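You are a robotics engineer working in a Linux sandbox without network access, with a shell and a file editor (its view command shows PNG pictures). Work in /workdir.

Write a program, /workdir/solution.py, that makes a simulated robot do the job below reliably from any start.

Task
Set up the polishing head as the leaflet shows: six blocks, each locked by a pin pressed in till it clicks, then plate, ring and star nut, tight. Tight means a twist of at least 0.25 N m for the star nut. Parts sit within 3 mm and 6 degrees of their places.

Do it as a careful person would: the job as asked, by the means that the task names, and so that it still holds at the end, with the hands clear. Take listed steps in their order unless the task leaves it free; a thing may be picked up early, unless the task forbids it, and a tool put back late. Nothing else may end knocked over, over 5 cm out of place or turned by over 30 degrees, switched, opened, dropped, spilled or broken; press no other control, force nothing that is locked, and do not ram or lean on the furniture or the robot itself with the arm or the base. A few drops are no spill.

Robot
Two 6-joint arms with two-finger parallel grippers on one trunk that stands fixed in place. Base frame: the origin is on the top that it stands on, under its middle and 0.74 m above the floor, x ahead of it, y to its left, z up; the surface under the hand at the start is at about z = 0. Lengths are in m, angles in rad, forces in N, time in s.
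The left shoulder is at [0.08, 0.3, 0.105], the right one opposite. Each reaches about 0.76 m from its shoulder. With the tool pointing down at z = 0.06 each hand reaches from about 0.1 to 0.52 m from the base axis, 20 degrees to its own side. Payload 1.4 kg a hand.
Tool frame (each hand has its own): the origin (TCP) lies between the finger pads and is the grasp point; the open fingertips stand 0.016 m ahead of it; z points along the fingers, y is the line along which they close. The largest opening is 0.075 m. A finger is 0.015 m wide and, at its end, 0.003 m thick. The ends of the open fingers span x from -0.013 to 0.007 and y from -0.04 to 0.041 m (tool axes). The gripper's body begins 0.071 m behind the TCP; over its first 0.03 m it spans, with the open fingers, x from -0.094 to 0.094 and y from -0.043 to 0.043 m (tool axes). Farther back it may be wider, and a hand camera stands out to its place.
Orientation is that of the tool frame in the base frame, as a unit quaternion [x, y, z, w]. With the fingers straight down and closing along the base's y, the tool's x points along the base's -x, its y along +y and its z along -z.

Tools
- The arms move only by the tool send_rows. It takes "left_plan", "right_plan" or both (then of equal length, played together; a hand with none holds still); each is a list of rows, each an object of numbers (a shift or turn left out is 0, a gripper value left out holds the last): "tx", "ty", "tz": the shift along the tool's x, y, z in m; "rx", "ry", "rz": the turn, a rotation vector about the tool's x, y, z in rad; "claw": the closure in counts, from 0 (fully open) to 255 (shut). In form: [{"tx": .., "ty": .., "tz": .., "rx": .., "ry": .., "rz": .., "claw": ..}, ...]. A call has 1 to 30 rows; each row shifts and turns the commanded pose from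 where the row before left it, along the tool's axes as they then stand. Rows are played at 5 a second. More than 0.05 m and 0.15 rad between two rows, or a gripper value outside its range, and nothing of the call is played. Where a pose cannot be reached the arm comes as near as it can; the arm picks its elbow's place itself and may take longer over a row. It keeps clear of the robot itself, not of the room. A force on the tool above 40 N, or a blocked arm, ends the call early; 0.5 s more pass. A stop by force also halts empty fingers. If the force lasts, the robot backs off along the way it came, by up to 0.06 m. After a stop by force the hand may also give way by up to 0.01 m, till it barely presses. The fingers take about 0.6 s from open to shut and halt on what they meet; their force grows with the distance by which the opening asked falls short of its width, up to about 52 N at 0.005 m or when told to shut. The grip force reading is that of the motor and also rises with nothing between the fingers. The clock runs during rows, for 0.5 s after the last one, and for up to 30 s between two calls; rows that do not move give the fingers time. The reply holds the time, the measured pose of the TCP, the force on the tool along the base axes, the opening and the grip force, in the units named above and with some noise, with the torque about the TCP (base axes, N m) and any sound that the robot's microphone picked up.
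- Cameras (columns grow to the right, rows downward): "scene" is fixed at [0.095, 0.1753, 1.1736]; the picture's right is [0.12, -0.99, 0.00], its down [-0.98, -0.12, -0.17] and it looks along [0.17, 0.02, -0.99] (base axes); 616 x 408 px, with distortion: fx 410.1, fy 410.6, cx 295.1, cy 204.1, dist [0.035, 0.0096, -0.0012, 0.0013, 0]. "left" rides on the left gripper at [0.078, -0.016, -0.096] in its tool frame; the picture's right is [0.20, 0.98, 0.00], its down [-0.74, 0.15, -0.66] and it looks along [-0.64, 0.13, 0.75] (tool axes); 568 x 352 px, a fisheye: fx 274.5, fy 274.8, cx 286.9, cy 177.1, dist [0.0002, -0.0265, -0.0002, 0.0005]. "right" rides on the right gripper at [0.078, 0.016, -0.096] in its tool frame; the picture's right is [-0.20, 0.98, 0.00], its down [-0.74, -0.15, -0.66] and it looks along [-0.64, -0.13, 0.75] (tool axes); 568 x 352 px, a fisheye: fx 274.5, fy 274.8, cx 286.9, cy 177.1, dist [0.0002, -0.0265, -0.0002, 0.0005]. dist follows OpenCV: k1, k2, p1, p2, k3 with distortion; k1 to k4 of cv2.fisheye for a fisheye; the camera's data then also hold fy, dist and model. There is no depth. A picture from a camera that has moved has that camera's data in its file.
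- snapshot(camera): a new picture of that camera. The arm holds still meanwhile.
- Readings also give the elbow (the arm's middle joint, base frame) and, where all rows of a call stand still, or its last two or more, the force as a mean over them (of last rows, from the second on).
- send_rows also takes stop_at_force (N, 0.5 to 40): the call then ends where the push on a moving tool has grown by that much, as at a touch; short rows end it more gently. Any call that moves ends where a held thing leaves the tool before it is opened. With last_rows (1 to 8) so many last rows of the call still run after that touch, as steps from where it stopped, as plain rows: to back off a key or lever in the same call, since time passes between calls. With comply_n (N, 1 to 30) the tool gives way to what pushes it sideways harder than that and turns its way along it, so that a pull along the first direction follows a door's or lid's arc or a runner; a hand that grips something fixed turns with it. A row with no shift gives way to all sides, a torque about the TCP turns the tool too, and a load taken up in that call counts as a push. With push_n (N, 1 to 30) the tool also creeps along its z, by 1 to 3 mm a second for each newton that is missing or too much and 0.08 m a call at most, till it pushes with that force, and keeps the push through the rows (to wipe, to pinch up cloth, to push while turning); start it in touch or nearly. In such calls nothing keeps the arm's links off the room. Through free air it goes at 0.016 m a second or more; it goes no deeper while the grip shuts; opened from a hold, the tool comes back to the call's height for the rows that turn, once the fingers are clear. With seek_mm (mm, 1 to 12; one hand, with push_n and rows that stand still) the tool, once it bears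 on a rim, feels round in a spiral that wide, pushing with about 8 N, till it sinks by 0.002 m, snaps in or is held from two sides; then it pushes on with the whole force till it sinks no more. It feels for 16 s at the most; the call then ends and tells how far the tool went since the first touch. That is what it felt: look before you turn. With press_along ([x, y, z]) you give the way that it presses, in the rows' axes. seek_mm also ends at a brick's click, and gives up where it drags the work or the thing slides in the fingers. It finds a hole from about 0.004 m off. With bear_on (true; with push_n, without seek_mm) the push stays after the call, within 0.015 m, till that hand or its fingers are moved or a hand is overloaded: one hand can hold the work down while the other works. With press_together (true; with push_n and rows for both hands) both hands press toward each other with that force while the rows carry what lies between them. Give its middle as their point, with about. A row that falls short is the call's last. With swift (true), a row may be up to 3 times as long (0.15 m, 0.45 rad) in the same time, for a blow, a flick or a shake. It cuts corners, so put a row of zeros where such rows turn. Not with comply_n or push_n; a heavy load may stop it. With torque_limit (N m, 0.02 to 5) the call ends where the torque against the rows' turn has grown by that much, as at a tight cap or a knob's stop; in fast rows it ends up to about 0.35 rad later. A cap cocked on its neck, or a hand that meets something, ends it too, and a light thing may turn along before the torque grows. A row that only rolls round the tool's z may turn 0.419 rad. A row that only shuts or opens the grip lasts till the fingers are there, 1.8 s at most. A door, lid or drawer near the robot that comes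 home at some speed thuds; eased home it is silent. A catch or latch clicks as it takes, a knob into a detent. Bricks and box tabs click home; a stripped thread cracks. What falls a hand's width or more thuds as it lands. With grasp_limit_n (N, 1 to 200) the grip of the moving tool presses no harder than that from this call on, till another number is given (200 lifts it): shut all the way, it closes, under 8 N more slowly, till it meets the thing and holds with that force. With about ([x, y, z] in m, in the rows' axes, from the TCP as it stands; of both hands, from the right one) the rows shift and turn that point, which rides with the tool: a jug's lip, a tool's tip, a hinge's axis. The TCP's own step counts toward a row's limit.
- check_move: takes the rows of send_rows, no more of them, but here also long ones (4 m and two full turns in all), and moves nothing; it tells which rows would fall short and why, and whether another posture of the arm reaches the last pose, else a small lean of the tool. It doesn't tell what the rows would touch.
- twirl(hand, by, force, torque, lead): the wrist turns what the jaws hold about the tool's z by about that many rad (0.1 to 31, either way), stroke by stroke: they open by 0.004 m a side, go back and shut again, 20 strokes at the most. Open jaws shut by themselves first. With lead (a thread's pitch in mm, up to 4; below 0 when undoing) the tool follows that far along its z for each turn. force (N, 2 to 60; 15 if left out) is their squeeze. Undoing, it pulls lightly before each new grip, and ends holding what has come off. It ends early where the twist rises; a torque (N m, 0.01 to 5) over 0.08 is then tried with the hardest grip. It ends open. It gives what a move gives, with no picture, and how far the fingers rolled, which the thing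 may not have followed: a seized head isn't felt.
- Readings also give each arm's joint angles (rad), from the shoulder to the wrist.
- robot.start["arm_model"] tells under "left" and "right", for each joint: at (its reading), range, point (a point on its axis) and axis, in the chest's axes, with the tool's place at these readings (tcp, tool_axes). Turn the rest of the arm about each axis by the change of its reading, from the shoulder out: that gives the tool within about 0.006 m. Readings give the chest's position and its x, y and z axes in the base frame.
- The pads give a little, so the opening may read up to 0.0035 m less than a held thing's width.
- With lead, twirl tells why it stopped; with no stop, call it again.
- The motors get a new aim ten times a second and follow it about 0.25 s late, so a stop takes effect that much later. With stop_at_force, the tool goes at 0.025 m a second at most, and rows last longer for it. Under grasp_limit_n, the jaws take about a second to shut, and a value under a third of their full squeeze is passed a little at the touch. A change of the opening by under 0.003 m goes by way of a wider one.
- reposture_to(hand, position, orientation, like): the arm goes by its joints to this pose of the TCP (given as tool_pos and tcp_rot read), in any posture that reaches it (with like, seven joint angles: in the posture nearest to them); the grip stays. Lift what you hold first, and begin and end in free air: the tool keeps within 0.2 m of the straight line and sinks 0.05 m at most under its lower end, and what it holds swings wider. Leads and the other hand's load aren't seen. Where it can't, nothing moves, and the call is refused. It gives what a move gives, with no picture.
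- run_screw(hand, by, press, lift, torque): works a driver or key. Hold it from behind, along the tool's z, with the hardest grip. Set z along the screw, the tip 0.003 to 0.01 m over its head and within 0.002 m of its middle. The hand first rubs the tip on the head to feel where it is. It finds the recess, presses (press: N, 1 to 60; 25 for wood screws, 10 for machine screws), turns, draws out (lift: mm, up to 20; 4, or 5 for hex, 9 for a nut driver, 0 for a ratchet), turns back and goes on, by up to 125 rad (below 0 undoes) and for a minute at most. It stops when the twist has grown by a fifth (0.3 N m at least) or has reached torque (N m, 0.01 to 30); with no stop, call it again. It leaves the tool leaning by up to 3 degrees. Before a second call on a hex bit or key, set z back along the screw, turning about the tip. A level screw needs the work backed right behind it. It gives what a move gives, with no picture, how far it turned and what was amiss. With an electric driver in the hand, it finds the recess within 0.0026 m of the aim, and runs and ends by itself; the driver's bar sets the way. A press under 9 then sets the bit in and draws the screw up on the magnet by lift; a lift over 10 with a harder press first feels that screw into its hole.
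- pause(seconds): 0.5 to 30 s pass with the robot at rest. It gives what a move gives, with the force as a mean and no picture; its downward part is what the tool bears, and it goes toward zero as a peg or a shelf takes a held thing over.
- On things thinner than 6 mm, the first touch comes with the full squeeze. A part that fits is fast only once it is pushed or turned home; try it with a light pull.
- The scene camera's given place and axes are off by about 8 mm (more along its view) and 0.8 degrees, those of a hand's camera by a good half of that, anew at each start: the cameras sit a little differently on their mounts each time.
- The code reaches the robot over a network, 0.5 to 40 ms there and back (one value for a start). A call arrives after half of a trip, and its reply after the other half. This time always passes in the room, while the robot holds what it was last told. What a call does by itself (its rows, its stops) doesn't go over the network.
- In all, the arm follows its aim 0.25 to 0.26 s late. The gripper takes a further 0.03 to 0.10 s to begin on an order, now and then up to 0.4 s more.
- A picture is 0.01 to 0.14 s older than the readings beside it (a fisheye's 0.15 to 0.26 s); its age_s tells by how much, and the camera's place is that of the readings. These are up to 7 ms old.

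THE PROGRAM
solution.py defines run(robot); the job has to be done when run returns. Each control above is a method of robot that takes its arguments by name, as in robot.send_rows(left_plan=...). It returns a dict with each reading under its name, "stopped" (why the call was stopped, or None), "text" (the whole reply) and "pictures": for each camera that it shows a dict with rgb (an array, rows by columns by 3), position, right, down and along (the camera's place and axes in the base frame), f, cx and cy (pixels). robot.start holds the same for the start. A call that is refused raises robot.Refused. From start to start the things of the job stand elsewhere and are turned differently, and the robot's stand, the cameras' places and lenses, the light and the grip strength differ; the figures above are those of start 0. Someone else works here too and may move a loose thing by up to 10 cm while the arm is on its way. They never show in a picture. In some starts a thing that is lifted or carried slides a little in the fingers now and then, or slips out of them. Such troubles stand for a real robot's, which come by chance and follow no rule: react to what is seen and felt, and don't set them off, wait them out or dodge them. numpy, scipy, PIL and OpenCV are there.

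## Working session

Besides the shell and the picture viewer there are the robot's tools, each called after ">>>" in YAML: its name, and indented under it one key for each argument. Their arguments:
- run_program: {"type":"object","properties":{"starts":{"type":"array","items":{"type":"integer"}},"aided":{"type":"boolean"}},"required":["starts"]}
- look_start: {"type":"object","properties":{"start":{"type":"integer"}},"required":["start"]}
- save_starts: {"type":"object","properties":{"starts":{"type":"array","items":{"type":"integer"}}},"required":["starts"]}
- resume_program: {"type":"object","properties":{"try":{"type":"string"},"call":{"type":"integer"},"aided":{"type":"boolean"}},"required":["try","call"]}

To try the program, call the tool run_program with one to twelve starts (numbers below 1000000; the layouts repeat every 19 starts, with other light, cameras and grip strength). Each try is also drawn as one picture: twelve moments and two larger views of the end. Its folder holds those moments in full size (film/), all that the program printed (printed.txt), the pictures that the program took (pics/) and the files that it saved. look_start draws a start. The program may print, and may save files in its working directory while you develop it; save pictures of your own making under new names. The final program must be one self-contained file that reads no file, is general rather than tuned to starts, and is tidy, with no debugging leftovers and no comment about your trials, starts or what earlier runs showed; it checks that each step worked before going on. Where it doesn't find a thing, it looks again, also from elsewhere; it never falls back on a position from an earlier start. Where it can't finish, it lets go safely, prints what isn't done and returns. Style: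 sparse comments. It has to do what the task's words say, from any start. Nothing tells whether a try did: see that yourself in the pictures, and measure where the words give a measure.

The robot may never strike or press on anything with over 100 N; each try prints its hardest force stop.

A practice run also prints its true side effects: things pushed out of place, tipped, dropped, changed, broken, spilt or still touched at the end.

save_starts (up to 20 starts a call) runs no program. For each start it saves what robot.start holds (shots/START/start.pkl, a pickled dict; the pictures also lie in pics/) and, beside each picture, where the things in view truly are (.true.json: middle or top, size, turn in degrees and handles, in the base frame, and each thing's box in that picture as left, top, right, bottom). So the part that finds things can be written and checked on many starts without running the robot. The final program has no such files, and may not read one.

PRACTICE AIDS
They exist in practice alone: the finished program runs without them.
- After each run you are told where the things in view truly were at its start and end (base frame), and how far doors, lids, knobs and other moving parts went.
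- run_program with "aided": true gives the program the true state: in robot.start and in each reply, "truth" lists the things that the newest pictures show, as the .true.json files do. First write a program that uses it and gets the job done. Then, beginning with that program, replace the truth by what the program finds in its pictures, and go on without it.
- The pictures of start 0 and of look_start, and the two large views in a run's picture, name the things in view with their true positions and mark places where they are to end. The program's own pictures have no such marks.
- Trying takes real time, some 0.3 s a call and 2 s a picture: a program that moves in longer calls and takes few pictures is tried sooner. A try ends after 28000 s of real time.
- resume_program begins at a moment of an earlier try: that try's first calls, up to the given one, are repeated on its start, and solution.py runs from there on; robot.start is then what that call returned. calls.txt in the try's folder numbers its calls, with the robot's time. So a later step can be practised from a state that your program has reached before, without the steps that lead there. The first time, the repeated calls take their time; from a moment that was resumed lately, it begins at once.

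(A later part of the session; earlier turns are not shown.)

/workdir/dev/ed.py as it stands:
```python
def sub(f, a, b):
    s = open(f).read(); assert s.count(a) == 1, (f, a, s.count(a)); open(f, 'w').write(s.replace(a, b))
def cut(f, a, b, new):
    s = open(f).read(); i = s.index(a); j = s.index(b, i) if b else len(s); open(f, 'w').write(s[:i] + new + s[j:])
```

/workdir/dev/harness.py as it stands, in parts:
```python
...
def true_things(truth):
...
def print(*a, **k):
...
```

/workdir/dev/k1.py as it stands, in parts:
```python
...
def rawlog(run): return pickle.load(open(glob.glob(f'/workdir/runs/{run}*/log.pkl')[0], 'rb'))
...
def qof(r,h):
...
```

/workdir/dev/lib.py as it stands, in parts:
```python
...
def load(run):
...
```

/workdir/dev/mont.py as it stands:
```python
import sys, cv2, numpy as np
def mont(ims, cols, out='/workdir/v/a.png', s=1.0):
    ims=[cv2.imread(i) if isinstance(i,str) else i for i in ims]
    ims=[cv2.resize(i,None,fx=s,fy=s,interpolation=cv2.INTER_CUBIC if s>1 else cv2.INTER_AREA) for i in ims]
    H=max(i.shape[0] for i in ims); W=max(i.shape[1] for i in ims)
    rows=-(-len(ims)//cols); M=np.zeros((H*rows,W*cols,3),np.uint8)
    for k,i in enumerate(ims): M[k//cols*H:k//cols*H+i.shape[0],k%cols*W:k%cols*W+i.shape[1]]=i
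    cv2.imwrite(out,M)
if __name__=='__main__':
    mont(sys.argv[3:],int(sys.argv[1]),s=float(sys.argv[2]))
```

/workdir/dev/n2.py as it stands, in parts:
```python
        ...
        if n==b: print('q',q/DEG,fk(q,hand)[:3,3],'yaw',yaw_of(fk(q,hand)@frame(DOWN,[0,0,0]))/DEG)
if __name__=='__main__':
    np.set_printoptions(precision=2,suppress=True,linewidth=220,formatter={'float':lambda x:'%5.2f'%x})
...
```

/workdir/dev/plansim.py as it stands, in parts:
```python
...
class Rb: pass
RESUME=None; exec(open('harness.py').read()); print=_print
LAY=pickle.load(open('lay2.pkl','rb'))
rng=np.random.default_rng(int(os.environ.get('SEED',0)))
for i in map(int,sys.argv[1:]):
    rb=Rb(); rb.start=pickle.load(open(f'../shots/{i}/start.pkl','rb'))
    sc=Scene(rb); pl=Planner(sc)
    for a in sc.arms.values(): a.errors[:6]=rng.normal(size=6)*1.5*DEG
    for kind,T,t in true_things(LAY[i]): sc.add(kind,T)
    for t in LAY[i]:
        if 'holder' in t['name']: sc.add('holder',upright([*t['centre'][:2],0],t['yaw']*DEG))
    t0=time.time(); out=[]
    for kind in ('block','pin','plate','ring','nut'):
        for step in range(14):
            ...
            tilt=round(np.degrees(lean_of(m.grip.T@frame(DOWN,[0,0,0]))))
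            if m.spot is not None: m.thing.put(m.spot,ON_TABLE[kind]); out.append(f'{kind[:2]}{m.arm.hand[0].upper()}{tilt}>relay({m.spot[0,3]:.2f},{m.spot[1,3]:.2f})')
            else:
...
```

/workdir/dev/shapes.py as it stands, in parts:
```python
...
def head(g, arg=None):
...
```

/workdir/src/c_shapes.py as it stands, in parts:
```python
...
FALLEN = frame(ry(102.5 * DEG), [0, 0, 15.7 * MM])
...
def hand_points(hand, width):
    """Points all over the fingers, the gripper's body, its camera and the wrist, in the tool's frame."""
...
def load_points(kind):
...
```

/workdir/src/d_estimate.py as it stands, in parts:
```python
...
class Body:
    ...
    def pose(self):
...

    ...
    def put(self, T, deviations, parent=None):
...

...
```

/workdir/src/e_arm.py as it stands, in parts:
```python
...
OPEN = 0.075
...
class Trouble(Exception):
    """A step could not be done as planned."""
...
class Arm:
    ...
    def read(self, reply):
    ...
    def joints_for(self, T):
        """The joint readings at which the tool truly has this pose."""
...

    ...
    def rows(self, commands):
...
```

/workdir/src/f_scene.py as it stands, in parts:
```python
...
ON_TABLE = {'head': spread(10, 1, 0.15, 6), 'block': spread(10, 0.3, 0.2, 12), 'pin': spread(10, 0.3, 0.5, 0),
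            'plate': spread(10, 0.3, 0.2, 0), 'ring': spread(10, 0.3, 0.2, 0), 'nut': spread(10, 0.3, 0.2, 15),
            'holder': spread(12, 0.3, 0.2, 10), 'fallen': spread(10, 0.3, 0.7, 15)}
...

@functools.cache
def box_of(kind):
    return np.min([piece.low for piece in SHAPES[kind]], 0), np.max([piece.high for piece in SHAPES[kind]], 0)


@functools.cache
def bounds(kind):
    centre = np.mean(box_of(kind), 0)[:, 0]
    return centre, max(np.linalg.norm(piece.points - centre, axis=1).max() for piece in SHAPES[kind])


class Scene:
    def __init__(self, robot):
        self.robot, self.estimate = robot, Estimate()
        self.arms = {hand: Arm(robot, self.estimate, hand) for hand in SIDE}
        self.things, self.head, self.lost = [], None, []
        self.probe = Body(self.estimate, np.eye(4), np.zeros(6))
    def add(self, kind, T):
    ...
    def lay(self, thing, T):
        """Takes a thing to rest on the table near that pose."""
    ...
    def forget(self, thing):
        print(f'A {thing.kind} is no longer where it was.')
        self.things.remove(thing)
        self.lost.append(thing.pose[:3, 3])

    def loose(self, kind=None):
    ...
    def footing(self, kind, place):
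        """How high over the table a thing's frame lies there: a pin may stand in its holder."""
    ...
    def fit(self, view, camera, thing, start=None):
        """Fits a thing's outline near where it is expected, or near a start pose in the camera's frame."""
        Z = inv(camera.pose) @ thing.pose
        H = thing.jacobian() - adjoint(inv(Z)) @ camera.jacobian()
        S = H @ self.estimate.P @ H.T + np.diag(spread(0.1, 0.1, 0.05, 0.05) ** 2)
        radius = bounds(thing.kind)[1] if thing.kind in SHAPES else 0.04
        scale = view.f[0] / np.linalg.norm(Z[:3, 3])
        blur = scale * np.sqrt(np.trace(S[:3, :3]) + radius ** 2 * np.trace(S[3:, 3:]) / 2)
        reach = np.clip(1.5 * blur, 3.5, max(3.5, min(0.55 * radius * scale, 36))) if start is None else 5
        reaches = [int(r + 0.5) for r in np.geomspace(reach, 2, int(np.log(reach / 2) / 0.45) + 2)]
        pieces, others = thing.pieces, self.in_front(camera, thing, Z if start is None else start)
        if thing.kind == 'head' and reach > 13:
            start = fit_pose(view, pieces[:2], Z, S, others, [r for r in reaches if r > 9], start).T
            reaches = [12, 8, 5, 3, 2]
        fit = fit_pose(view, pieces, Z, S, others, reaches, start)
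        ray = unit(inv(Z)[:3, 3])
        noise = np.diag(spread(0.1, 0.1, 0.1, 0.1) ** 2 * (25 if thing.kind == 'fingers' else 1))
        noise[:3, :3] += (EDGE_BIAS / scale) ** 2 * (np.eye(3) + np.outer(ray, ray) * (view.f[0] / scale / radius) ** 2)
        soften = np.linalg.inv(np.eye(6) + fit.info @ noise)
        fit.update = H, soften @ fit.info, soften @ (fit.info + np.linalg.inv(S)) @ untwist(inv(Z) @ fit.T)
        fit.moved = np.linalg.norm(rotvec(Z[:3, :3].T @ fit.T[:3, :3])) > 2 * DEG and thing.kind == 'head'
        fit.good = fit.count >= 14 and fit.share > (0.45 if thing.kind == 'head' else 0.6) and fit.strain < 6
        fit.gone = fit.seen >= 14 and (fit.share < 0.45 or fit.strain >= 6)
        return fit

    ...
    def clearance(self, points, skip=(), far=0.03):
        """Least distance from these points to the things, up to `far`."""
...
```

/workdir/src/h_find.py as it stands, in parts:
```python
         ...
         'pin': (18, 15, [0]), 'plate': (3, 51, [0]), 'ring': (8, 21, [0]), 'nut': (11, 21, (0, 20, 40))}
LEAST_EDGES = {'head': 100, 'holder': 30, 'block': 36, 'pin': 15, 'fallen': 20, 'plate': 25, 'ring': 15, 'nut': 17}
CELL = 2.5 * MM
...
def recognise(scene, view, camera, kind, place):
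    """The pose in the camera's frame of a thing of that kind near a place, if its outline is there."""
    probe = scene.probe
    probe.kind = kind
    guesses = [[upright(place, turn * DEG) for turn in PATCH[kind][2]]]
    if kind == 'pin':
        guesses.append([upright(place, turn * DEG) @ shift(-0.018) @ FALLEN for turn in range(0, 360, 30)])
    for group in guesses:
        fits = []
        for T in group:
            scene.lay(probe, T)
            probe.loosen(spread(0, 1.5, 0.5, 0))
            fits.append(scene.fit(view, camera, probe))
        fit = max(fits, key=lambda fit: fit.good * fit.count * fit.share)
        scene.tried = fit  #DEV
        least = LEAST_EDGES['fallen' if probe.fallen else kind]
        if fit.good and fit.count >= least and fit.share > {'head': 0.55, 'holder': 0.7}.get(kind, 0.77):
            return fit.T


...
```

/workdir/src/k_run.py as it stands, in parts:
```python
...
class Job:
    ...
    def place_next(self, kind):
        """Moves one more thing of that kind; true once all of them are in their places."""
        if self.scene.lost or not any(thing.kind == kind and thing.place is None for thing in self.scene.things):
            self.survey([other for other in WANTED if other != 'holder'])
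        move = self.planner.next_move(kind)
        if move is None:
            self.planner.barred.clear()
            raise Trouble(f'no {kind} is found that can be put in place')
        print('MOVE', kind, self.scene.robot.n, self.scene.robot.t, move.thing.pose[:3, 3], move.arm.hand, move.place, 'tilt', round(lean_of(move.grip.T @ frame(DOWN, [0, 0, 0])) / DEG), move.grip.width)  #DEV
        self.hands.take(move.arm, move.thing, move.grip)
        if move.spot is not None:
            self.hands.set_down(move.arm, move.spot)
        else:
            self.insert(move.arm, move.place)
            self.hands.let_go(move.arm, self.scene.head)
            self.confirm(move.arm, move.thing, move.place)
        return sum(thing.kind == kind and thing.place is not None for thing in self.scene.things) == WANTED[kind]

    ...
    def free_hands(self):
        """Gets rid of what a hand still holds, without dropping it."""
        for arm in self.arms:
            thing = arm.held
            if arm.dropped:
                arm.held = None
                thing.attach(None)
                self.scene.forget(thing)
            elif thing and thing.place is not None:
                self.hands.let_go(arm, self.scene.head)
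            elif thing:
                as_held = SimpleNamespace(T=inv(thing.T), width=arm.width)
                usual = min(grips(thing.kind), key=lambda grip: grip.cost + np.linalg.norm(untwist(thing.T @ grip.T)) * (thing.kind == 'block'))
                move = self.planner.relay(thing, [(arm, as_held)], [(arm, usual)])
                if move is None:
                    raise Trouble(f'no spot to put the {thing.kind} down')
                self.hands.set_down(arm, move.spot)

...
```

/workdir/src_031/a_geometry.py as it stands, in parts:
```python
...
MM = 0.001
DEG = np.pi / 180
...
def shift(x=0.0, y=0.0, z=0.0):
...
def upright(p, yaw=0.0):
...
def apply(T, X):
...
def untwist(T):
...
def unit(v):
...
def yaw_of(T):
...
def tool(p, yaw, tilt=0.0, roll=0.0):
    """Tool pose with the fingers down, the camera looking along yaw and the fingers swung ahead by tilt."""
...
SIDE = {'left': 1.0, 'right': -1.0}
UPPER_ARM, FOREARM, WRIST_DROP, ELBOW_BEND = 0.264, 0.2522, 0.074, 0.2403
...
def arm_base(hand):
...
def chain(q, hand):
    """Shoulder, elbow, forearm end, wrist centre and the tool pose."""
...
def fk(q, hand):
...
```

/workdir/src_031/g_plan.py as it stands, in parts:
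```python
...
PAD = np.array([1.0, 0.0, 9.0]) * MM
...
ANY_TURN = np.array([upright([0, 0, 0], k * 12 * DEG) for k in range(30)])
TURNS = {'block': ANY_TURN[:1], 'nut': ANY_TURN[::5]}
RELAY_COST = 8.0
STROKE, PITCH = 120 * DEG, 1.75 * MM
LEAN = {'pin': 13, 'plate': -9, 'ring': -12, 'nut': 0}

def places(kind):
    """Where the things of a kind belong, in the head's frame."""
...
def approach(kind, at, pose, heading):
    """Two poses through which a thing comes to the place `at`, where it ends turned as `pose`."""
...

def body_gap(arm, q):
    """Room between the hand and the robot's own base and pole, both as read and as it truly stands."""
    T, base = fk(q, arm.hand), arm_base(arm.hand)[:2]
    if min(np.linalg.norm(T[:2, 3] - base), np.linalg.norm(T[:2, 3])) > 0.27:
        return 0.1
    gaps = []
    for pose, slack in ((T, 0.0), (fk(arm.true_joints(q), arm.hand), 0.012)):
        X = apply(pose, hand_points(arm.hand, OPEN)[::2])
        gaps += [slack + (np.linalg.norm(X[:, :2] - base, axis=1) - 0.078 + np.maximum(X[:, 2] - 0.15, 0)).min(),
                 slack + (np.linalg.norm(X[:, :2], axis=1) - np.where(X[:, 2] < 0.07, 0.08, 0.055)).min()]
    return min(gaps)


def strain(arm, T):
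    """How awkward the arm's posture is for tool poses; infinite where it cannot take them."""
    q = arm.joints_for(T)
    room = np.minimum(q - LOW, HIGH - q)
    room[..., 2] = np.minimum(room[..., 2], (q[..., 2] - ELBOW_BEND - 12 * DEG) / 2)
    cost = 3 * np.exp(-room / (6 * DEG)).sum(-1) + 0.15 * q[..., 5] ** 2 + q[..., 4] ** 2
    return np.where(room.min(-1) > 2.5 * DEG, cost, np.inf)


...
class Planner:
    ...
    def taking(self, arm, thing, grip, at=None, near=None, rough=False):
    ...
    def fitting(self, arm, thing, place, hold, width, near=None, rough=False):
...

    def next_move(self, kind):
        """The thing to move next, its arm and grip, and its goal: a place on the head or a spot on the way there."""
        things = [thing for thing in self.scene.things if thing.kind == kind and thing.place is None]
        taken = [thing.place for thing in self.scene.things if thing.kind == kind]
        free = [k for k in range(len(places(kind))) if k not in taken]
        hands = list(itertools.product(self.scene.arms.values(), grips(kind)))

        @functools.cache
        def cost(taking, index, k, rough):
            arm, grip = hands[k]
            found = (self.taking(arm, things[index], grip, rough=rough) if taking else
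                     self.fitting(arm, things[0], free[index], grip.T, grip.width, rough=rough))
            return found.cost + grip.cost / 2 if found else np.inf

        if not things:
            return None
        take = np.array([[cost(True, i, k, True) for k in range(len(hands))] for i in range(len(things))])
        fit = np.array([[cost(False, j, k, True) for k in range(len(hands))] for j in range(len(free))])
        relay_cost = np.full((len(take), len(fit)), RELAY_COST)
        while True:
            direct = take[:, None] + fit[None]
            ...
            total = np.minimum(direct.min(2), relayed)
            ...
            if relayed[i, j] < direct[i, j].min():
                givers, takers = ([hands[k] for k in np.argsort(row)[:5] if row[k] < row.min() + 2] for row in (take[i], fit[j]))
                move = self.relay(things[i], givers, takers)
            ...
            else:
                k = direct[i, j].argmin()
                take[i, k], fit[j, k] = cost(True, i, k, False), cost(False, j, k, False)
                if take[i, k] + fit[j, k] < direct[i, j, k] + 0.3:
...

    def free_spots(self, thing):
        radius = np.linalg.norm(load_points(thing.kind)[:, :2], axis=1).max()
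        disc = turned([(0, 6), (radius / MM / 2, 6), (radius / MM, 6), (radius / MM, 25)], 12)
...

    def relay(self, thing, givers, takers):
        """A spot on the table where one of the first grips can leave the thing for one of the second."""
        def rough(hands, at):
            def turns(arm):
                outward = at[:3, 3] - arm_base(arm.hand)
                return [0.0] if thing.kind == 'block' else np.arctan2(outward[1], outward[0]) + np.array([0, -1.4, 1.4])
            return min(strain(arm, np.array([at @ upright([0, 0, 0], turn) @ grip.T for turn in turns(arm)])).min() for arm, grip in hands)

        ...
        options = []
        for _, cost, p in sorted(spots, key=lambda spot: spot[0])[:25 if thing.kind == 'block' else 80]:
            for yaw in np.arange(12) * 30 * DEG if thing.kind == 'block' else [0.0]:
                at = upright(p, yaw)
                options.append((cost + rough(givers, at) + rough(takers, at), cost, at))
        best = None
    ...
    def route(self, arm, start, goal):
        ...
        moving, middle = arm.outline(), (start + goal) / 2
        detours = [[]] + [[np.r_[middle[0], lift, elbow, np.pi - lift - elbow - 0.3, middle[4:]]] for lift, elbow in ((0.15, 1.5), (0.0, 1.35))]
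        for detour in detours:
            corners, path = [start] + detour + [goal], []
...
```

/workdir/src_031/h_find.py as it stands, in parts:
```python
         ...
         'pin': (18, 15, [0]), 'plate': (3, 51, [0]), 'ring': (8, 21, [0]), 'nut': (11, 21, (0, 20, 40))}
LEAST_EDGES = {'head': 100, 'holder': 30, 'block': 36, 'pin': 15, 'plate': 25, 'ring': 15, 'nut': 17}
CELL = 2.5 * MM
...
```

View /workdir/v/a.png

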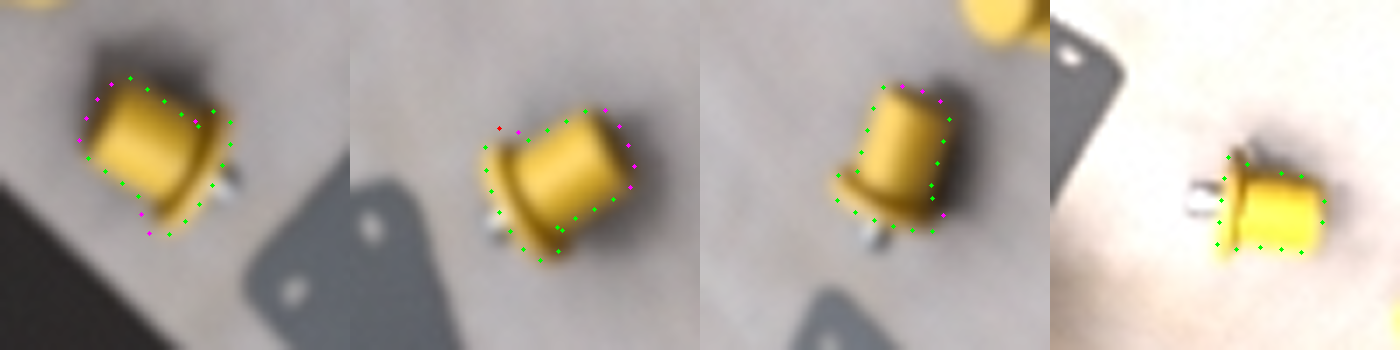

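```bash
cd /workdir && python3 - <<'EOF'
exec(open('dev/ed.py').read())
H='src/h_find.py'
sub(H,"'pin': 15, 'fallen': 20, 'plate'","'pin': 15, 'plate'")
sub(H,"""    if kind == 'pin':
        guesses""","""    if kind == 'pin' and not scene.footing(kind, place) and np.linalg.norm(camera.pose[:3, 3] - place) < 0.46:
        guesses""")
sub(H,"""        least = LEAST_EDGES['fallen' if probe.fallen else kind]
        if fit.good and fit.count >= least and fit.share > {'head': 0.55, 'holder': 0.7}.get(kind, 0.77):
""","""        share = 0.66 if probe.fallen else {'head': 0.55, 'holder': 0.7}.get(kind, 0.77)
        if fit.good and fit.count >= LEAST_EDGES[kind] and fit.share > share:
""")
S='src/f_scene.py'
sub(S,"fit.share > (0.45 if thing.kind == 'head' else 0.6)","fit.share > (0.45 if thing.kind == 'head' else 0.5 if thing.fallen else 0.6)")
sub(S,"        print(f'A {thing.kind} is no longer where it was.')\n","        print(f'A {thing.kind} has to be looked for again.')\n")
G='src/g_plan.py'
cut(G,"@functools.cache\ndef grips(","def body_gap(",'''@functools.cache
def grips(kind, fallen=False):
    """Tool poses in a thing's frame, each with the width that it grips. The steepest ones are a last resort."""
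    heights, holds, tilts = ([28], [(0, 17.8)], (-60, -72, 70, 86, 102)) if fallen else {
        'block': ([38], [(0, 40), (90, 55.4), (180, 40), (270, 55.4)], (-25, -12, 0, 10, 20, 30, 42)),
        'pin': ([24, 29], [(0, 17.8)], (-12, 0, 8, 15, 22, 30, 40)),
        'plate': ([12.5], [(0, 36)], (0, 8, 15, 22, 30, 40)),
        'ring': ([10], [(0, 40)], (-12, 0, 8, 15, 22, 30, 40)),
        'nut': ([10.5], [(0, 37.8)], (0, 8, 15, 22, 30, 40)),
    }[kind]
    return [SimpleNamespace(T=tool([0, 0, height * MM], yaw * DEG, tilt * DEG) @ shift(*-PAD), width=width * MM,
                            cost=0.0 if fallen else ((tilt - 8) / 25) ** 2 + 10 * (tilt > 35) + 0.3 * heights.index(height))
            for height in heights for yaw, width in holds for tilt in tilts]


''')
cut(G,"    def next_move(self, kind):","        @functools.cache\n        def cost(",'''    def next_move(self, kind):
        """The thing to move next, its arm and grip, and its goal: a place on the head or a spot on the way there."""
        for fallen in (True, False):
            things = [thing for thing in self.scene.things if thing.kind == kind and thing.place is None and thing.fallen == fallen]
            move = things and self.choose(things, list(itertools.product(self.scene.arms.values(), grips(kind, fallen))))
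            if move:
                return move

    def choose(self, things, hands):
        """Shares out the free places among these things, and picks the move that is to be made first."""
        taken = [thing.place for thing in self.scene.things if thing.kind == things[0].kind]
        free = [k for k in range(len(places(things[0].kind))) if k not in taken]

''')
sub(G,"""        if not things:
            return None
        take =""","""        take =""")
cut(G,"                givers, takers = ([hands[k]","            else:\n                k = direct",'''                givers, takers = ([k for k in np.argsort(row)[:5] if row[k] < row.min() + 2] for row in (take[i], fit[j]))
                take[i, givers], fit[j, takers] = [cost(True, i, k, False) for k in givers], [cost(False, j, k, False) for k in takers]
                if take[i, givers].sum() + fit[j, takers].sum() < np.inf:
                    move = self.relay(things[i], [hands[k] for k in givers], [hands[k] for k in takers])
                    if move:
                        return move
                    relay_cost[i, j] = np.inf
''')
sub(G,"radius = np.linalg.norm(load_points(thing.kind)[:, :2], axis=1).max()","radius = np.linalg.norm(apply(thing.rest, load_points(thing.kind))[:, :2], axis=1).max()")
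sub(G,"""        def rough(hands, at):
            def turns(arm):
                outward = at[:3, 3] - arm_base(arm.hand)
                return [0.0] if thing.kind == 'block' else np.arctan2""","""        oblong = thing.kind == 'block' or thing.fallen

        def rough(hands, at):
            def turns(arm):
                outward = at[:3, 3] - arm_base(arm.hand)
                return [0.0, np.pi][:1 + thing.fallen] if oblong else np.arctan2""")
sub(G,"[:25 if thing.kind == 'block' else 80]","[:25 if oblong else 80]")
sub(G,"""            for yaw in np.arange(12) * 30 * DEG if thing.kind == 'block' else [0.0]:
                at = upright(p, yaw)
""","""            for yaw in np.arange(12) * 30 * DEG if oblong else [0.0]:
                at = upright(p, yaw) @ thing.rest
""")
sub(G,"""        detours = [[]] + [[np.r_[middle[0], lift, elbow, np.pi - lift - elbow - 0.3, middle[4:]]] for lift, elbow in ((0.15, 1.5), (0.0, 1.35))]
""","""        detours = [[]] + [[np.r_[q[0], lift, elbow, np.pi - lift - elbow - 0.3, q[4:]] for q in via]
                          for via in ([middle], [start, goal]) for lift, elbow in ((0.15, 1.5), (0.0, 1.35))]
""")
K='src/k_run.py'
sub(K,"""            self.planner.barred.clear()
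            raise Trouble(f'no {kind} is found that can be put in place')""","""            self.planner.barred.clear()
            for thing in self.scene.loose(kind):
                self.scene.forget(thing)
            raise Trouble(f'no {kind} is found that can be put in place')""")
sub(K,"usual = min(grips(thing.kind), key=lambda grip: grip.cost + np.linalg.norm(untwist(thing.T @ grip.T)) * (thing.kind == 'block'))",
 "usual = min(grips(thing.kind, thing.fallen), key=lambda grip: np.linalg.norm(untwist(thing.T @ grip.T)))")
P='dev/plansim.py'
sub(P,"    for kind,T,t in true_things(LAY[i]): sc.add(kind,T)\n","""    for kind,T,t in true_things(LAY[i]): sc.add(kind,T if t.get('tilt',0)<45 else upright([.12,-.212,0],12*DEG)@FALLEN)
    if os.environ.get('TOPPLE'):
        t=[t for t in sc.things if t.kind=='pin' and t.T[2,3]<.002]
        if t: sc.lay(t[0],upright(t[0].T[:3,3],rng.uniform(0,6.3))@FALLEN)
""")
sub(P,"m.thing.put(m.spot,ON_TABLE[kind])","sc.lay(m.thing,m.spot)")
sub(P,"    for kind in ('block','pin','plate','ring','nut'):","    for kind in os.environ.get('KINDS','block pin plate ring nut').split():")
EOF
cat dev/lib.py | head -20; cd dev; (python3 plansim.py 2 13 4 > /tmp/a.txt & python3 plansim.py 6 1 0 > /tmp/b.txt; wait); cat /tmp/a.txt /tmp/b.txt
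```

```text
import glob, pickle, os, sys, time
for _f in sorted(glob.glob('/workdir/src/[a-z]_*.py')): exec(compile(open(_f).read(), _f, 'exec'))
from mont import mont
np.set_printoptions(precision=3, suppress=True, linewidth=170)
def reading(r, h): return frame(Rotation.from_quat(r[h + '_tcp_rot']).as_matrix(), r[h + '_tool_pos'])
def load(run):
    L = pickle.load(open(glob.glob(f'/workdir/runs/{run}*/log.pkl')[0], 'rb')); out = []
    for n, k, r in L:
        if 'left_tool_pos' in r: last = r
        if n == 'snapshot':
            v = View(r['pictures'][k['camera']]); v.hand = k['camera']; v.r = last; v.truth = r.get('truth'); out.append(v)
    return out, L[0][2].get('truth')
def draw(v, fits, s=2.0, crop=None, gamma=1.0):
    im = cv2.resize((255 * (v.rgb[..., ::-1] / 255) ** gamma).astype(np.uint8), None, fx=s, fy=s, interpolation=cv2.INTER_CUBIC)
    U = []
    for f in fits:
        if not hasattr(f, 'samples'): continue
        good = np.zeros(len(f.found), bool); good[np.flatnonzero(f.found)[abs(f.r) < .9]] = True
        uv = v.project(apply(f.T, f.samples.X)); U.append(uv)
        for u, g in zip(uv, good): cv2.circle(im, tuple(((u + .5) * s - .5).round().astype(int).tolist()), 1, (0, 255, 0) if g else (255, 0, 255), -1)
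2 79s blL20:0.2/12 blL10:0.6/12 blL20:0.1/12 blL20:0.2/11 blL10:0.2/12 blL20:0.2/12 piR8:1.6/6 piR0:1.4/5 piL30:1.5/5 piR8:0.8/8 piR30:1.2/5 **pin STUCK** plR15:0.4/8 riR15:0.8/5 nuR8:1.7/4
13 55s blL0:0.9/12 blL20:0.5/12 blL0:0.5/12 blL10:0.1/12 blL10:0.1/12 blL42>relay(0.36,0.50) blL10:0.1/12 piL0:0.8/9 piL15:0.7/7 piL15:0.6/7 piL0:0.5/9 piL8:0.5/8 **pin STUCK** plL22:0.3/8 riL22:0.8/5 nuL15:1.8/3
4 66s blL10:0.4/12 blL10:0.4/12 blL10:0.4/8 blL20:0.2/11 blL10:0.2/12 blL20:0.1/12 piL22:3.5/4 piL15:2.9/6 piL12:2.1/4 piR12:1.3/8 piR30:1.1/5 piL15:1.1/7 plL22:0.3/8 riR22>relay(0.16,0.00) riL15:0.8/5 nuR30>relay(0.24,0.00) nuL8:1.7/4
6 58s blL10:0.3/12 blL20:0.2/11 blL10:0.2/12 blL20:0.2/12 blL10:0.3/12 blL10:0.1/12 piR12:1.9/6 piR0:2.4/5 piR30:1.1/5 piL15:1.2/7 piL15:0.8/7 plR22:0.5/8 riR22:0.9/5 nuR22:2.8/3
1 64s blL10:0.5/12 blL20:0.2/11 blL10:0.3/12 blL10:0.4/8 blL10:0.2/12 blL25>relay(0.34,0.44) blL10:0.4/8 piL15:2.7/7 piL12:2.3/4 piR12:1.1/8 piL15:1.1/7 piL8:0.8/10 piL0:0.5/9 plR8>relay(0.16,-0.08) plL15:0.3/8 riR30:1.4/5 nuR22>relay(0.20,0.02) nuL8:1.5/4
0 61s blL10:0.3/12 blL10:0.6/8 blL10:0.2/12 blL10:0.4/8 blL10:0.2/12 blL10:0.2/12 piL12:2.2/4 piL15:2.4/7 piR12:1.0/8 piL15:0.9/7 piL8:0.8/10 piR30:1.0/5 plR30:0.8/7 riR30:1.0/5 nuR15>relay(0.16,0.02) nuL8:1.5/4
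```

```bash
cd /workdir/dev && cat > p4.py <<'EOF'
from lib import *
class Rb: pass
RESUME=None; exec(open('harness.py').read()); print=_print
LAY=pickle.load(open('lay2.pkl','rb'))
def make(i,blocks=True):
    rb=Rb(); rb.start=pickle.load(open(f'../shots/{i}/start.pkl','rb'))
    sc=Scene(rb); pl=Planner(sc)
    for kind,T,t in true_things(LAY[i]): sc.add(kind,T if t.get('tilt',0)<45 else upright([.12,-.212,0],12*DEG)@FALLEN)
    for t in LAY[i]:
        if 'holder' in t['name']: sc.add('holder',upright([*t['centre'][:2],0],t['yaw']*DEG))
    for k,b in enumerate([t for t in sc.things if t.kind=='block']): b.put(places('block')[k],ON_TABLE['block'],sc.head); b.place=k
    return sc,pl
if __name__=='__main__':
    print([(t['name'][:8],t['centre'][:2]) for t in LAY[13] if 'pin' in t['name'] or 'head' in t['name']])
    sc,pl=make(2); pin=[t for t in sc.things if t.fallen][0]; print(sc.head.T[:2,3])
    for t in list(sc.things):
        if t.kind=='pin' and t is not pin: sc.things.remove(t)
    for arm in sc.arms.values():
        for g in grips('pin',True):
            poses=pin.pose@ANY_TURN@g.T; st=strain(arm,poses); ok=[k for k in range(30) if st[k]<np.inf and apply(poses[k],hand_points(arm.hand,.03))[:,2].min()>0]
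            f=pl.taking(arm,pin,g); print(arm.hand,round(np.degrees(np.arctan2(g.T[0,2],-g.T[2,2]))),f and round(f.cost,1),[(k,round(body_gap(arm,arm.joints_for(poses[k]))/MM)) for k in ok], [(lambda f:f and round(f.cost,1))(pl.fitting(arm,pin,k,g.T,g.width)) for k in range(6)])
EOF
python3 p4.py
```

```text
[('polishin', [0.303, 0.253]), ('lock pin', [0.291, 0.052]), ('lock pin', [0.284, -0.056]), ('lock pin', [0.345, 0.048]), ('lock pin', [0.341, -0.005]), ('lock pin', [0.338, -0.059]), ('lock pin', [0.166, -0.044]), ('pin hold', [0.314, -0.004])]
[ 0.29 -0.01]
left -60 None [] [np.float64(7.0), None, np.float64(3.7), np.float64(1.8), np.float64(4.2), None]
left -72 None [] [None, None, None, None, None, None]
left 70 None [] [np.float64(6.0), None, np.float64(2.6), np.float64(2.1), np.float64(1.8), None]
left 86 None [] [None, None, None, None, None, None]
left 102 None [(29, 104)] [None, None, None, None, None, None]
right -60 None [] [np.float64(3.5), np.float64(3.6), None, np.float64(7.3), None, np.float64(6.9)]
right -72 None [] [None, None, None, None, None, None]
right 70 None [(0, 24)] [np.float64(3.1), np.float64(2.5), None, np.float64(7.1), None, np.float64(1.8)]
right 86 0.1 [(0, 4)] [None, None, None, None, None, None]
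right 102 None [(0, -5), (1, -29), (29, 9)] [None, None, None, None, None, None]
```

```bash
cd /workdir/dev && sed -i 's/(-60, -72, 70, 86, 102)/(-60, -72, 76, 88, 102)/' ../src/g_plan.py && cat > p5.py <<'EOF'
from p4 import *
sc,pl=make(int(sys.argv[1]))
_r=Planner.relay
def relay(self,thing,givers,takers):
    t0=time.time(); m=_r(self,thing,givers,takers); tl=lambda g:round(np.degrees(np.arctan2(g.T[0,2],-g.T[2,2])))
    print('  relay',thing.pose[:2,3],[(a.hand[0],tl(g)) for a,g in givers],[(a.hand[0],tl(g)) for a,g in takers],m and (m.spot[:2,3],round(m.cost,1)),'%.0fs'%(time.time()-t0)); return m
Planner.relay=relay
for step in range(12):
    m=pl.next_move('pin')
    if not m: break
    print(m.thing.pose[:2,3],m.thing.fallen,m.arm.hand,m.place)
    if m.spot is not None: sc.lay(m.thing,m.spot)
    else: m.thing.put(places('pin')[m.place],ON_TABLE['pin'],sc.head); m.thing.place=m.place
for t in sc.loose('pin'):
    print('left over',t.pose[:3,3]); free=[k for k in range(6) if k not in [x.place for x in sc.things if x.kind=='pin']]
    for arm in sc.arms.values():
        print(arm.hand,[(lambda f:f and float(round(f.cost,1)))(pl.taking(arm,t,g)) for g in grips('pin',t.fallen)],free,[[(lambda f:f and float(round(f.cost,1)))(pl.fitting(arm,t,k,g.T,g.width)) for g in grips('pin',t.fallen)] for k in free])
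EOF
(python3 p5.py 2 > /tmp/a.txt & python3 p5.py 13 > /tmp/b.txt; wait); cat /tmp/a.txt /tmp/b.txt
```

```text
[ 0.31 -0.24] False right 1
[ 0.2  -0.22] False left 3
  relay [ 0.12 -0.21] [('r', 88)] [('r', -60)] (array([ 0.18, -0.5 ]), np.float64(1.7)) 1s
[ 0.12 -0.21] True right None
[ 0.18 -0.5 ] True right 0
[ 0.33 -0.29] False right 2
[ 0.34 -0.35] False right 5
[ 0.26 -0.26] False right 4
[0.29 0.05] False left 4
[ 0.17 -0.04] False left 5
[ 0.28 -0.06] False left 1
[ 0.34 -0.06] False left 2
[0.34 0.05] False left 3
[ 0.34 -0.01] False left 0
```

```bash
cd /workdir/dev && sed -i 's/^_r=Planner.relay/rng=np.random.default_rng(0)\nfor _ in range(int(sys.argv[2])):\n    for a in sc.arms.values(): a.errors[:6]=rng.normal(size=6)*1.5*DEG\nprint([a.errors[:6]\/DEG for a in sc.arms.values()])\n_r=Planner.relay/' p5.py && python3 p5.py 13 2
```

```text
[array([-3.49, -0.33, -1.87, -1.1 , -0.82, -0.47]), array([ 0.62,  1.56, -0.19,  2.05, -1.  ,  0.53])]
[0.34 0.05] False left 5
[ 0.34 -0.01] False left 1
[ 0.28 -0.06] False left 2
[0.29 0.05] False left 3
[ 0.17 -0.04] False left 0
left over [ 0.34 -0.06  0.  ]
left [0.9, 0.9, 0.5, 0.4, 0.4, 0.4, 0.4, 0.7, 0.8, 0.4, 0.1, 0.1, 0.1, 0.1] [4] [[None, None, None, None, None, None, None, None, None, None, None, None, None, None]]
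right [0.5, 0.3, 0.3, 0.3, 0.4, 0.4, 0.4, 0.4, 0.1, 0.1, 0.1, 0.1, 0.1, 0.1] [4] [[None, None, None, None, None, None, None, None, None, None, None, None, None, None]]
```

```bash
cd /workdir/dev && cat > p6.py <<'EOF'
from p4 import *
# feasibility of every pin socket under random arm errors
rng=np.random.default_rng(1)
for i in map(int,sys.argv[1:]):
    sc,pl=make(i); pin=sc.loose('pin')[0]
    for t in sc.loose(): sc.things.remove(t)
    out=[]
    for k in range(6):
        p=(sc.head.pose@places('pin')[k])[:2,3]; d=[np.linalg.norm(p-arm_base(h)[:2]) for h in SIDE]
        if 0.2<d[0]<0.45 or .2<d[1]<.45: continue
        res=[]
        for trial in range(6):
            for a in sc.arms.values(): a.errors[:6]=rng.normal(size=6)*2.2*DEG
            best=min([(f.cost+g.cost/2,a.hand[0],round(np.degrees(np.arctan2(g.T[0,2],-g.T[2,2])))) for a in sc.arms.values() for g in grips('pin') for f in [pl.fitting(a,pin,k,g.T,g.width)] if f],default=None)
            res.append('--' if best is None else '%s%d:%.1f'%(best[1],best[2],best[0]))
        print(i,k,p.round(2),np.round(d,2),*res,flush=True)
EOF
(python3 p6.py 0 1 2 3 4 5 6 7 8 9 > /tmp/a.txt & python3 p6.py 10 11 12 13 14 15 16 17 18 > /tmp/b.txt; wait); cat /tmp/a.txt /tmp/b.txt
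```

```text
0 4 [0.22 0.2 ] [0.19 0.52] l-12:2.7 l-12:2.5 l-12:2.6 l-12:2.5 l-12:2.6 l-12:2.6
1 4 [0.48 0.1 ] [0.46 0.58] l15:2.8 l15:2.8 l15:2.8 l15:2.8 l15:2.7 l15:2.9
3 4 [0.23 0.21] [0.19 0.54] l-12:3.0 l-12:4.9 l-12:2.8 l-12:3.0 l-12:2.9 l-12:2.8
4 1 [0.5  0.08] [0.49 0.58] l22:3.8 l22:3.8 l22:3.9 l22:3.9 l22:3.8 l22:3.7
4 2 [0.5 0.2] [0.45 0.67] l15:2.8 l15:2.9 l15:2.9 l15:2.9 l15:2.8 l15:3.1
5 1 [0.47 0.08] [0.47 0.56] l15:2.9 l15:3.0 l15:2.9 l15:2.9 l15:2.8 l15:2.9
6 4 [0.19 0.17] [0.18 0.49] r-12:4.4 l-12:2.9 l-12:2.6 l-12:2.7 l-12:2.6 l-12:2.6
7 1 [0.45 0.02] [0.48 0.51] l15:3.6 l22:3.8 l22:3.7 l15:3.6 l22:3.7 l15:3.7
8 1 [0.45 0.04] [0.47 0.52] l15:3.1 l15:3.0 l15:3.4 l15:3.1 l15:3.0 l15:3.2
9 4 [0.19 0.17] [0.18 0.49] l-12:2.6 l-12:2.6 l-12:2.4 l-12:2.5 l-12:2.6 l-12:2.4
10 2 [0.45 0.04] [0.47 0.52] l-12:3.6 l-12:3.2 l-12:3.4 l-12:3.3 l-12:3.6 l-12:3.6
11 1 [ 0.5  -0.02] [0.54 0.52] r30:5.2 r30:5.1 r30:5.3 r30:5.0 r30:5.0 r30:4.9
11 2 [0.5  0.11] [0.48 0.6 ] l22:4.3 l22:4.2 l22:4.3 l-12:3.8 l22:4.5 l15:3.9
12 3 [0.48 0.13] [0.45 0.6 ] l15:2.7 l15:2.7 l15:2.8 l15:2.8 l15:2.7 l15:2.6
13 4 [0.2  0.33] [0.14 0.64] l-12:4.7 -- l-12:4.8 -- -- --
13 5 [0.19 0.2 ] [0.16 0.51] l0:0.9 l-12:1.4 l0:0.7 l0:0.8 l0:0.8 l0:0.8
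14 4 [0.18 0.21] [0.15 0.53] r30:4.8 r30:4.8 r30:4.7 r30:4.8 r30:4.8 r30:4.6
15 4 [0.23 0.22] [0.19 0.55] l-12:2.6 l-12:2.7 l-12:2.6 l-12:2.5 l-12:2.6 l-12:2.7
17 4 [0.2  0.19] [0.18 0.51] l-12:2.7 r30:4.4 l-12:2.9 l-12:2.7 l-12:2.6 l-12:2.7
18 4 [0.23 0.21] [0.19 0.54] l-12:2.9 l-12:2.8 l-12:2.7 l-12:4.9 l-12:4.9 l-12:2.8
```

```bash
cd /workdir/dev && cat > p7.py <<'EOF'
from p4 import *
sc,pl=make(13); pin=sc.loose('pin')[0]
for t in sc.loose(): sc.things.remove(t)
arm=sc.arms['left']; at=sc.head.pose@places('pin')[4]; print(at[:3,3],sc.head.pose[:2,3])
for h in(24,29):
  for tilt in(-32,-25,-18,-12,0,8,15):
    hold=tool([0,0,h*MM],0,tilt*DEG)@shift(*-PAD); poses=at@ANY_TURN; rows=[]
    for quarter in range(4):
        heading=np.pi*0+np.arctan2(-hold[1,0],-hold[0,0])+quarter*np.pi/2
        tools=np.stack([poses,*approach('pin',at,poses,heading)],1)@hold; st=strain(arm,tools).max(1)
        for k in range(30):
            if st[k]<np.inf:
                X=np.vstack([apply(P,hand_points('left',.025)) for P in tools[k][::2]]); gap=sc.clearance(X,[pin],.012)
                bg=min(body_gap(arm,arm.joints_for(P)) for P in tools[k])
                if gap>0: rows.append((round(bg/MM),round(gap/MM,1),float(round(st[k],1)),round(np.degrees(yaw_of(poses[k]))),quarter))
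    print(h,tilt,[tuple(map(float,r)) for r in sorted(rows,reverse=True)[:4]])
EOF
python3 p7.py
```

```text
[0.2  0.33 0.03] [0.3  0.25]
24 -32 [(19.0, 0.6, 1.4, 73.0, 0.0), (19.0, 0.6, 1.2, 73.0, 1.0), (19.0, 0.1, 1.2, 73.0, 2.0), (16.0, 3.6, 1.0, 85.0, 0.0)]
24 -25 [(14.0, 3.2, 0.7, 85.0, 0.0), (6.0, 3.2, 0.7, 85.0, 1.0), (6.0, 0.3, 0.7, 85.0, 2.0), (2.0, 4.3, 0.7, 97.0, 0.0)]
24 -18 [(9.0, 1.3, 0.6, 85.0, 0.0), (0.0, 1.3, 0.6, 85.0, 1.0), (-1.0, 4.6, 0.6, 97.0, 0.0), (-1.0, 0.1, 0.7, 97.0, 3.0)]
24 -12 [(5.0, 0.7, 0.5, 85.0, 0.0), (-3.0, 2.9, 0.5, 97.0, 0.0), (-5.0, 0.7, 0.5, 85.0, 1.0), (-9.0, 6.2, 0.6, 109.0, 0.0)]
24 0 [(-7.0, 1.6, 0.7, 109.0, 0.0), (-9.0, 3.8, 1.0, 121.0, 3.0), (-11.0, 5.0, 0.9, 121.0, 0.0), (-18.0, 8.6, 1.2, 133.0, 3.0)]
24 8 [(-7.0, 1.4, 1.3, 121.0, 3.0), (-10.0, 1.6, 1.3, 121.0, 0.0), (-17.0, 4.9, 2.6, 133.0, 3.0), (-19.0, 4.9, 2.6, 133.0, 0.0)]
24 15 []
29 -32 [(19.0, 1.6, 1.7, 73.0, 0.0), (19.0, 1.6, 1.4, 73.0, 1.0), (19.0, 1.1, 1.4, 73.0, 2.0), (16.0, 3.6, 1.2, 85.0, 0.0)]
29 -25 [(19.0, 0.6, 1.1, 73.0, 0.0), (19.0, 0.6, 1.0, 73.0, 1.0), (15.0, 0.4, 1.0, 73.0, 2.0), (14.0, 3.8, 0.9, 85.0, 0.0)]
29 -18 [(20.0, 0.9, 0.7, 73.0, 0.0), (14.0, 0.9, 0.7, 73.0, 1.0), (9.0, 2.2, 0.7, 85.0, 0.0), (-1.0, 4.6, 0.7, 97.0, 0.0)]
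29 -12 [(16.0, 0.3, 0.6, 73.0, 0.0), (9.0, 0.3, 0.6, 73.0, 1.0), (5.0, 1.1, 0.6, 85.0, 0.0), (-3.0, 3.7, 0.6, 97.0, 0.0)]
29 0 [(-6.0, 2.7, 0.7, 109.0, 0.0), (-6.0, 0.7, 0.6, 97.0, 0.0), (-9.0, 3.7, 1.1, 121.0, 3.0), (-9.0, 0.1, 2.0, 121.0, 2.0)]
29 8 [(-7.0, 2.4, 1.5, 121.0, 3.0), (-10.0, 2.9, 1.4, 121.0, 0.0), (-17.0, 5.9, 2.7, 133.0, 3.0), (-19.0, 5.9, 2.7, 133.0, 0.0)]
29 15 [(-5.0, 0.1, 2.4, 121.0, 3.0), (-9.0, 0.1, 2.4, 121.0, 0.0)]
```

```bash
cd /workdir/dev && sed -i "s/'pin': (\[24, 29\], \[(0, 17.8)\], (-12, 0, 8, 15, 22, 30, 40))/'pin': ([24, 29], [(0, 17.8)], (-25, -12, 0, 8, 15, 22, 30, 40))/" ../src/g_plan.py && cat > p8.py <<'EOF'
from k1 import *
for run,n in(('031_start0',420),('031_start5',405),('031_start6',448),('031_start8',347),('031_start6',303)):
    log=rawlog(run); r=log[n][2]; q=qof(r,'left'); T=fk(q,'left'); X=apply(T,hand_points('left',OPEN)); base=arm_base('left')[:2]
    g=np.linalg.norm(X[:,:2]-base,axis=1)-0.078+np.maximum(X[:,2]-.15,0); k=g.argmin(); g2=np.linalg.norm(X[:,:2],axis=1)
    print(run,(q/DEG).round(),T[:3,3].round(3),'base gap %.0f'%(g[k]/MM),X[k].round(3),hand_points('left',OPEN)[k].round(3),'pole %.0f'%(g2.min()/MM),X[g2.argmin()].round(3),[p.round(3) for p in chain(q,'left')[1:4]])
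    print('   right',(qof(r,'right')/DEG).round(),fk(qof(r,'right'),'right')[:3,3].round(3))
EOF
python3 p8.py
```

```text
031_start0 [-64. -47. 153.  45.  46.  49.] [0.22 0.2  0.08] base gap 14 [0.13 0.24 0.13] [ 0.01  0.04 -0.1 ] pole 162 [0.01 0.16 0.24] [array([-0.02,  0.46,  0.28]), array([0.09, 0.23, 0.28]), array([0.11, 0.2 , 0.21])]
   right [-17. -15. 113.  68.  -1.   1.] [ 0.27 -0.36  0.14]
031_start5 [-56. -45. 154.  36.  41.  40.] [0.23 0.2  0.07] base gap 22 [0.07 0.2  0.08] [ 0.1   0.   -0.13] pole 164 [0.03 0.16 0.24] [array([-0.03,  0.44,  0.29]), array([0.11, 0.23, 0.27]), array([0.13, 0.19, 0.21])]
   right [-17. -15. 112.  68.  -1.   0.] [ 0.27 -0.36  0.14]
031_start6 [-74. -54. 154.  46.  44.  47.] [0.19 0.18 0.08] base gap 5 [0.12 0.24 0.13] [ 0.01  0.04 -0.1 ] pole 175 [0.12 0.12 0.12] [array([0.01, 0.48, 0.26]), array([0.08, 0.24, 0.28]), array([0.09, 0.2 , 0.21])]
   right [-17. -14. 112.  69.   0.   1.] [ 0.27 -0.36  0.14]
031_start8 [-62. -52. 156.  32.  33.  31.] [0.22 0.16 0.08] base gap 9 [0.06 0.21 0.08] [ 0.1   0.   -0.13] pole 184 [0.14 0.12 0.12] [array([-0.03,  0.47,  0.27]), array([0.09, 0.24, 0.27]), array([0.12, 0.2 , 0.21])]
   right [-18. -15. 112.  68.  -1.   1.] [ 0.27 -0.37  0.14]
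031_start6 [-78.  51.  51.  41. -11. -13.] [ 0.17 -0.28  0.06] base gap 351 [ 0.15 -0.12  0.11] [ 0.1  -0.03 -0.13] pole 188 [ 0.14 -0.12  0.27] [array([0.11, 0.08, 0.27]), array([ 0.16, -0.17,  0.28]), array([ 0.17, -0.21,  0.22])]
   right [-17. -15. 112.  67.  -1.   1.] [ 0.27 -0.37  0.14]
```

```bash
cd /workdir/dev && cat > p9.py <<'EOF'
from k1 import *
def gaps(q,h):
    s,e,end,w,T=chain(q,h); X=apply(T,hand_points(h,OPEN)); d=unit(e-s); t=np.clip((X-s)@d,0,UPPER_ARM); g=np.linalg.norm(X-s-t[:,None]*d,axis=1); k=g.argmin()
    base=arm_base(h)[:2]; b=(np.linalg.norm(X[:,:2]-base,axis=1)-0.078+np.maximum(X[:,2]-.15,0)).min()
    return g[k]/MM,t[k]/MM,b/MM,hand_points(h,OPEN)[k]/MM
for run,n in(('031_start0',420),('031_start5',405),('031_start6',448),('031_start8',347)):
    print(run,gaps(qof(rawlog(run)[n][2],'left'),'left'))
R=[]
for s in range(12):
    for n,(name,kw,r) in enumerate(rawlog(f'031_start{s}')):
        for h in SIDE:
            if name=='send_rows' and h+'_plan' in kw and 'out of reach' not in r['text']:
                q=qof(r,h)
                if q[2]>135*DEG: R.append((*gaps(q,h)[:3],s,n,h,(q/DEG).round()))
for r in sorted(R,key=lambda r:r[0])[:60:4]: print(np.round(r[:3]),r[3:])
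EOF
python3 p9.py
```

```text
031_start0 (np.float64(79.88820659904016), np.float64(0.0), np.float64(13.823749289027367), array([   8.,   45., -101.]))
031_start5 (np.float64(85.18605163876623), np.float64(0.0), np.float64(21.890276155403342), array([  84.,    1., -130.]))
031_start6 (np.float64(71.31755811989547), np.float64(0.0), np.float64(4.549442998051864), array([   8.,   45., -101.]))
031_start8 (np.float64(73.24888677616151), np.float64(0.0), np.float64(9.44801343370555), array([  84.,    1., -130.]))
[55.  0. -4.] (8, 127, 'left', array([ 50., -31., 144.,  60.,   9.,  53.]))
[62.  0.  3.] (3, 111, 'left', array([ 73., -18., 140.,  62.,  -9.,  47.]))
[62.  0.  2.] (7, 188, 'left', array([ 23., -34., 144.,  59.,   6.,  43.]))
[64.  0.  1.] (4, 845, 'right', array([ 78., -26., 141.,  40.,  15.,  28.]))
[67.  0.  2.] (9, 344, 'left', array([-59., -52., 150.,  46.,  25.,  36.]))
[70.  0. 12.] (1, 204, 'left', array([ 19., -25., 141.,  58.,   5.,  60.]))
[70.  0. 12.] (10, 205, 'left', array([ 19., -25., 141.,  58.,   5.,  60.]))
[70.  8.  3.] (4, 674, 'left', array([-28., -25., 138.,  41.,   7.,  -7.]))
[71.  0. 13.] (1, 203, 'left', array([ 18., -25., 141.,  58.,   5.,  59.]))
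[72.  0.  3.] (9, 353, 'left', array([-49., -39., 144.,  47.,  13.,  30.]))
[73.  9.  6.] (4, 683, 'left', array([-15., -22., 137.,  40., -10., -12.]))
[73.  0. 12.] (9, 496, 'right', array([ 29., -25., 138.,  65.,   4., -32.]))
[74.  0.  8.] (8, 343, 'left', array([-53., -43., 144.,  42.,  22.,  28.]))
[74.  0. 11.] (8, 345, 'left', array([-62., -52., 155.,  32.,  33.,  31.]))
[75.  0. 10.] (10, 202, 'left', array([ 19., -27., 136.,  65.,   5.,  60.]))
```

```bash
cd /workdir && python3 - <<'EOF'
exec(open('dev/ed.py').read())
G='src/g_plan.py'
sub(G,"    room[..., 2] = np.minimum(room[..., 2], (q[..., 2] - ELBOW_BEND - 12 * DEG) / 2)\n","    room[..., 2] = np.minimum(ELBOW_FOLDED - q[..., 2], (q[..., 2] - ELBOW_BEND - 12 * DEG) / 2)\n")
sub(G,"RELAY_COST = 8.0\n","RELAY_COST = 8.0\nELBOW_FOLDED = 154 * DEG\n")
sub(G,'''    """Room between the hand and the robot's own base and pole, both as read and as it truly stands."""
    T, base = fk(q, arm.hand), arm_base(arm.hand)[:2]
    if min(np.linalg.norm(T[:2, 3] - base), np.linalg.norm(T[:2, 3])) > 0.27:
        return 0.1
    gaps = []
''','''    """Room between the hand and the robot's own base, pole and parked arm, both as read and as it truly stands."""
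    T, base = fk(q, arm.hand), arm_base(arm.hand)[:2]
    gaps = [T[1, 3] * SIDE[arm.hand] + 0.22 if T[0, 3] < 0.4 else 0.1]
    if min(np.linalg.norm(T[:2, 3] - base), np.linalg.norm(T[:2, 3])) > 0.27:
        return gaps[0]
''')
EOF
cd dev; (python3 plansim.py 13 2 3 5 7 8 9 10 11 > /tmp/a.txt & python3 plansim.py 12 14 15 16 17 18 0 1 4 6 > /tmp/b.txt; wait); cat /tmp/a.txt /tmp/b.txt
```

```text
Still running in the background as job /tmp/bash_jobs.1000/e2f5b05d2051 (pid 7082).
```

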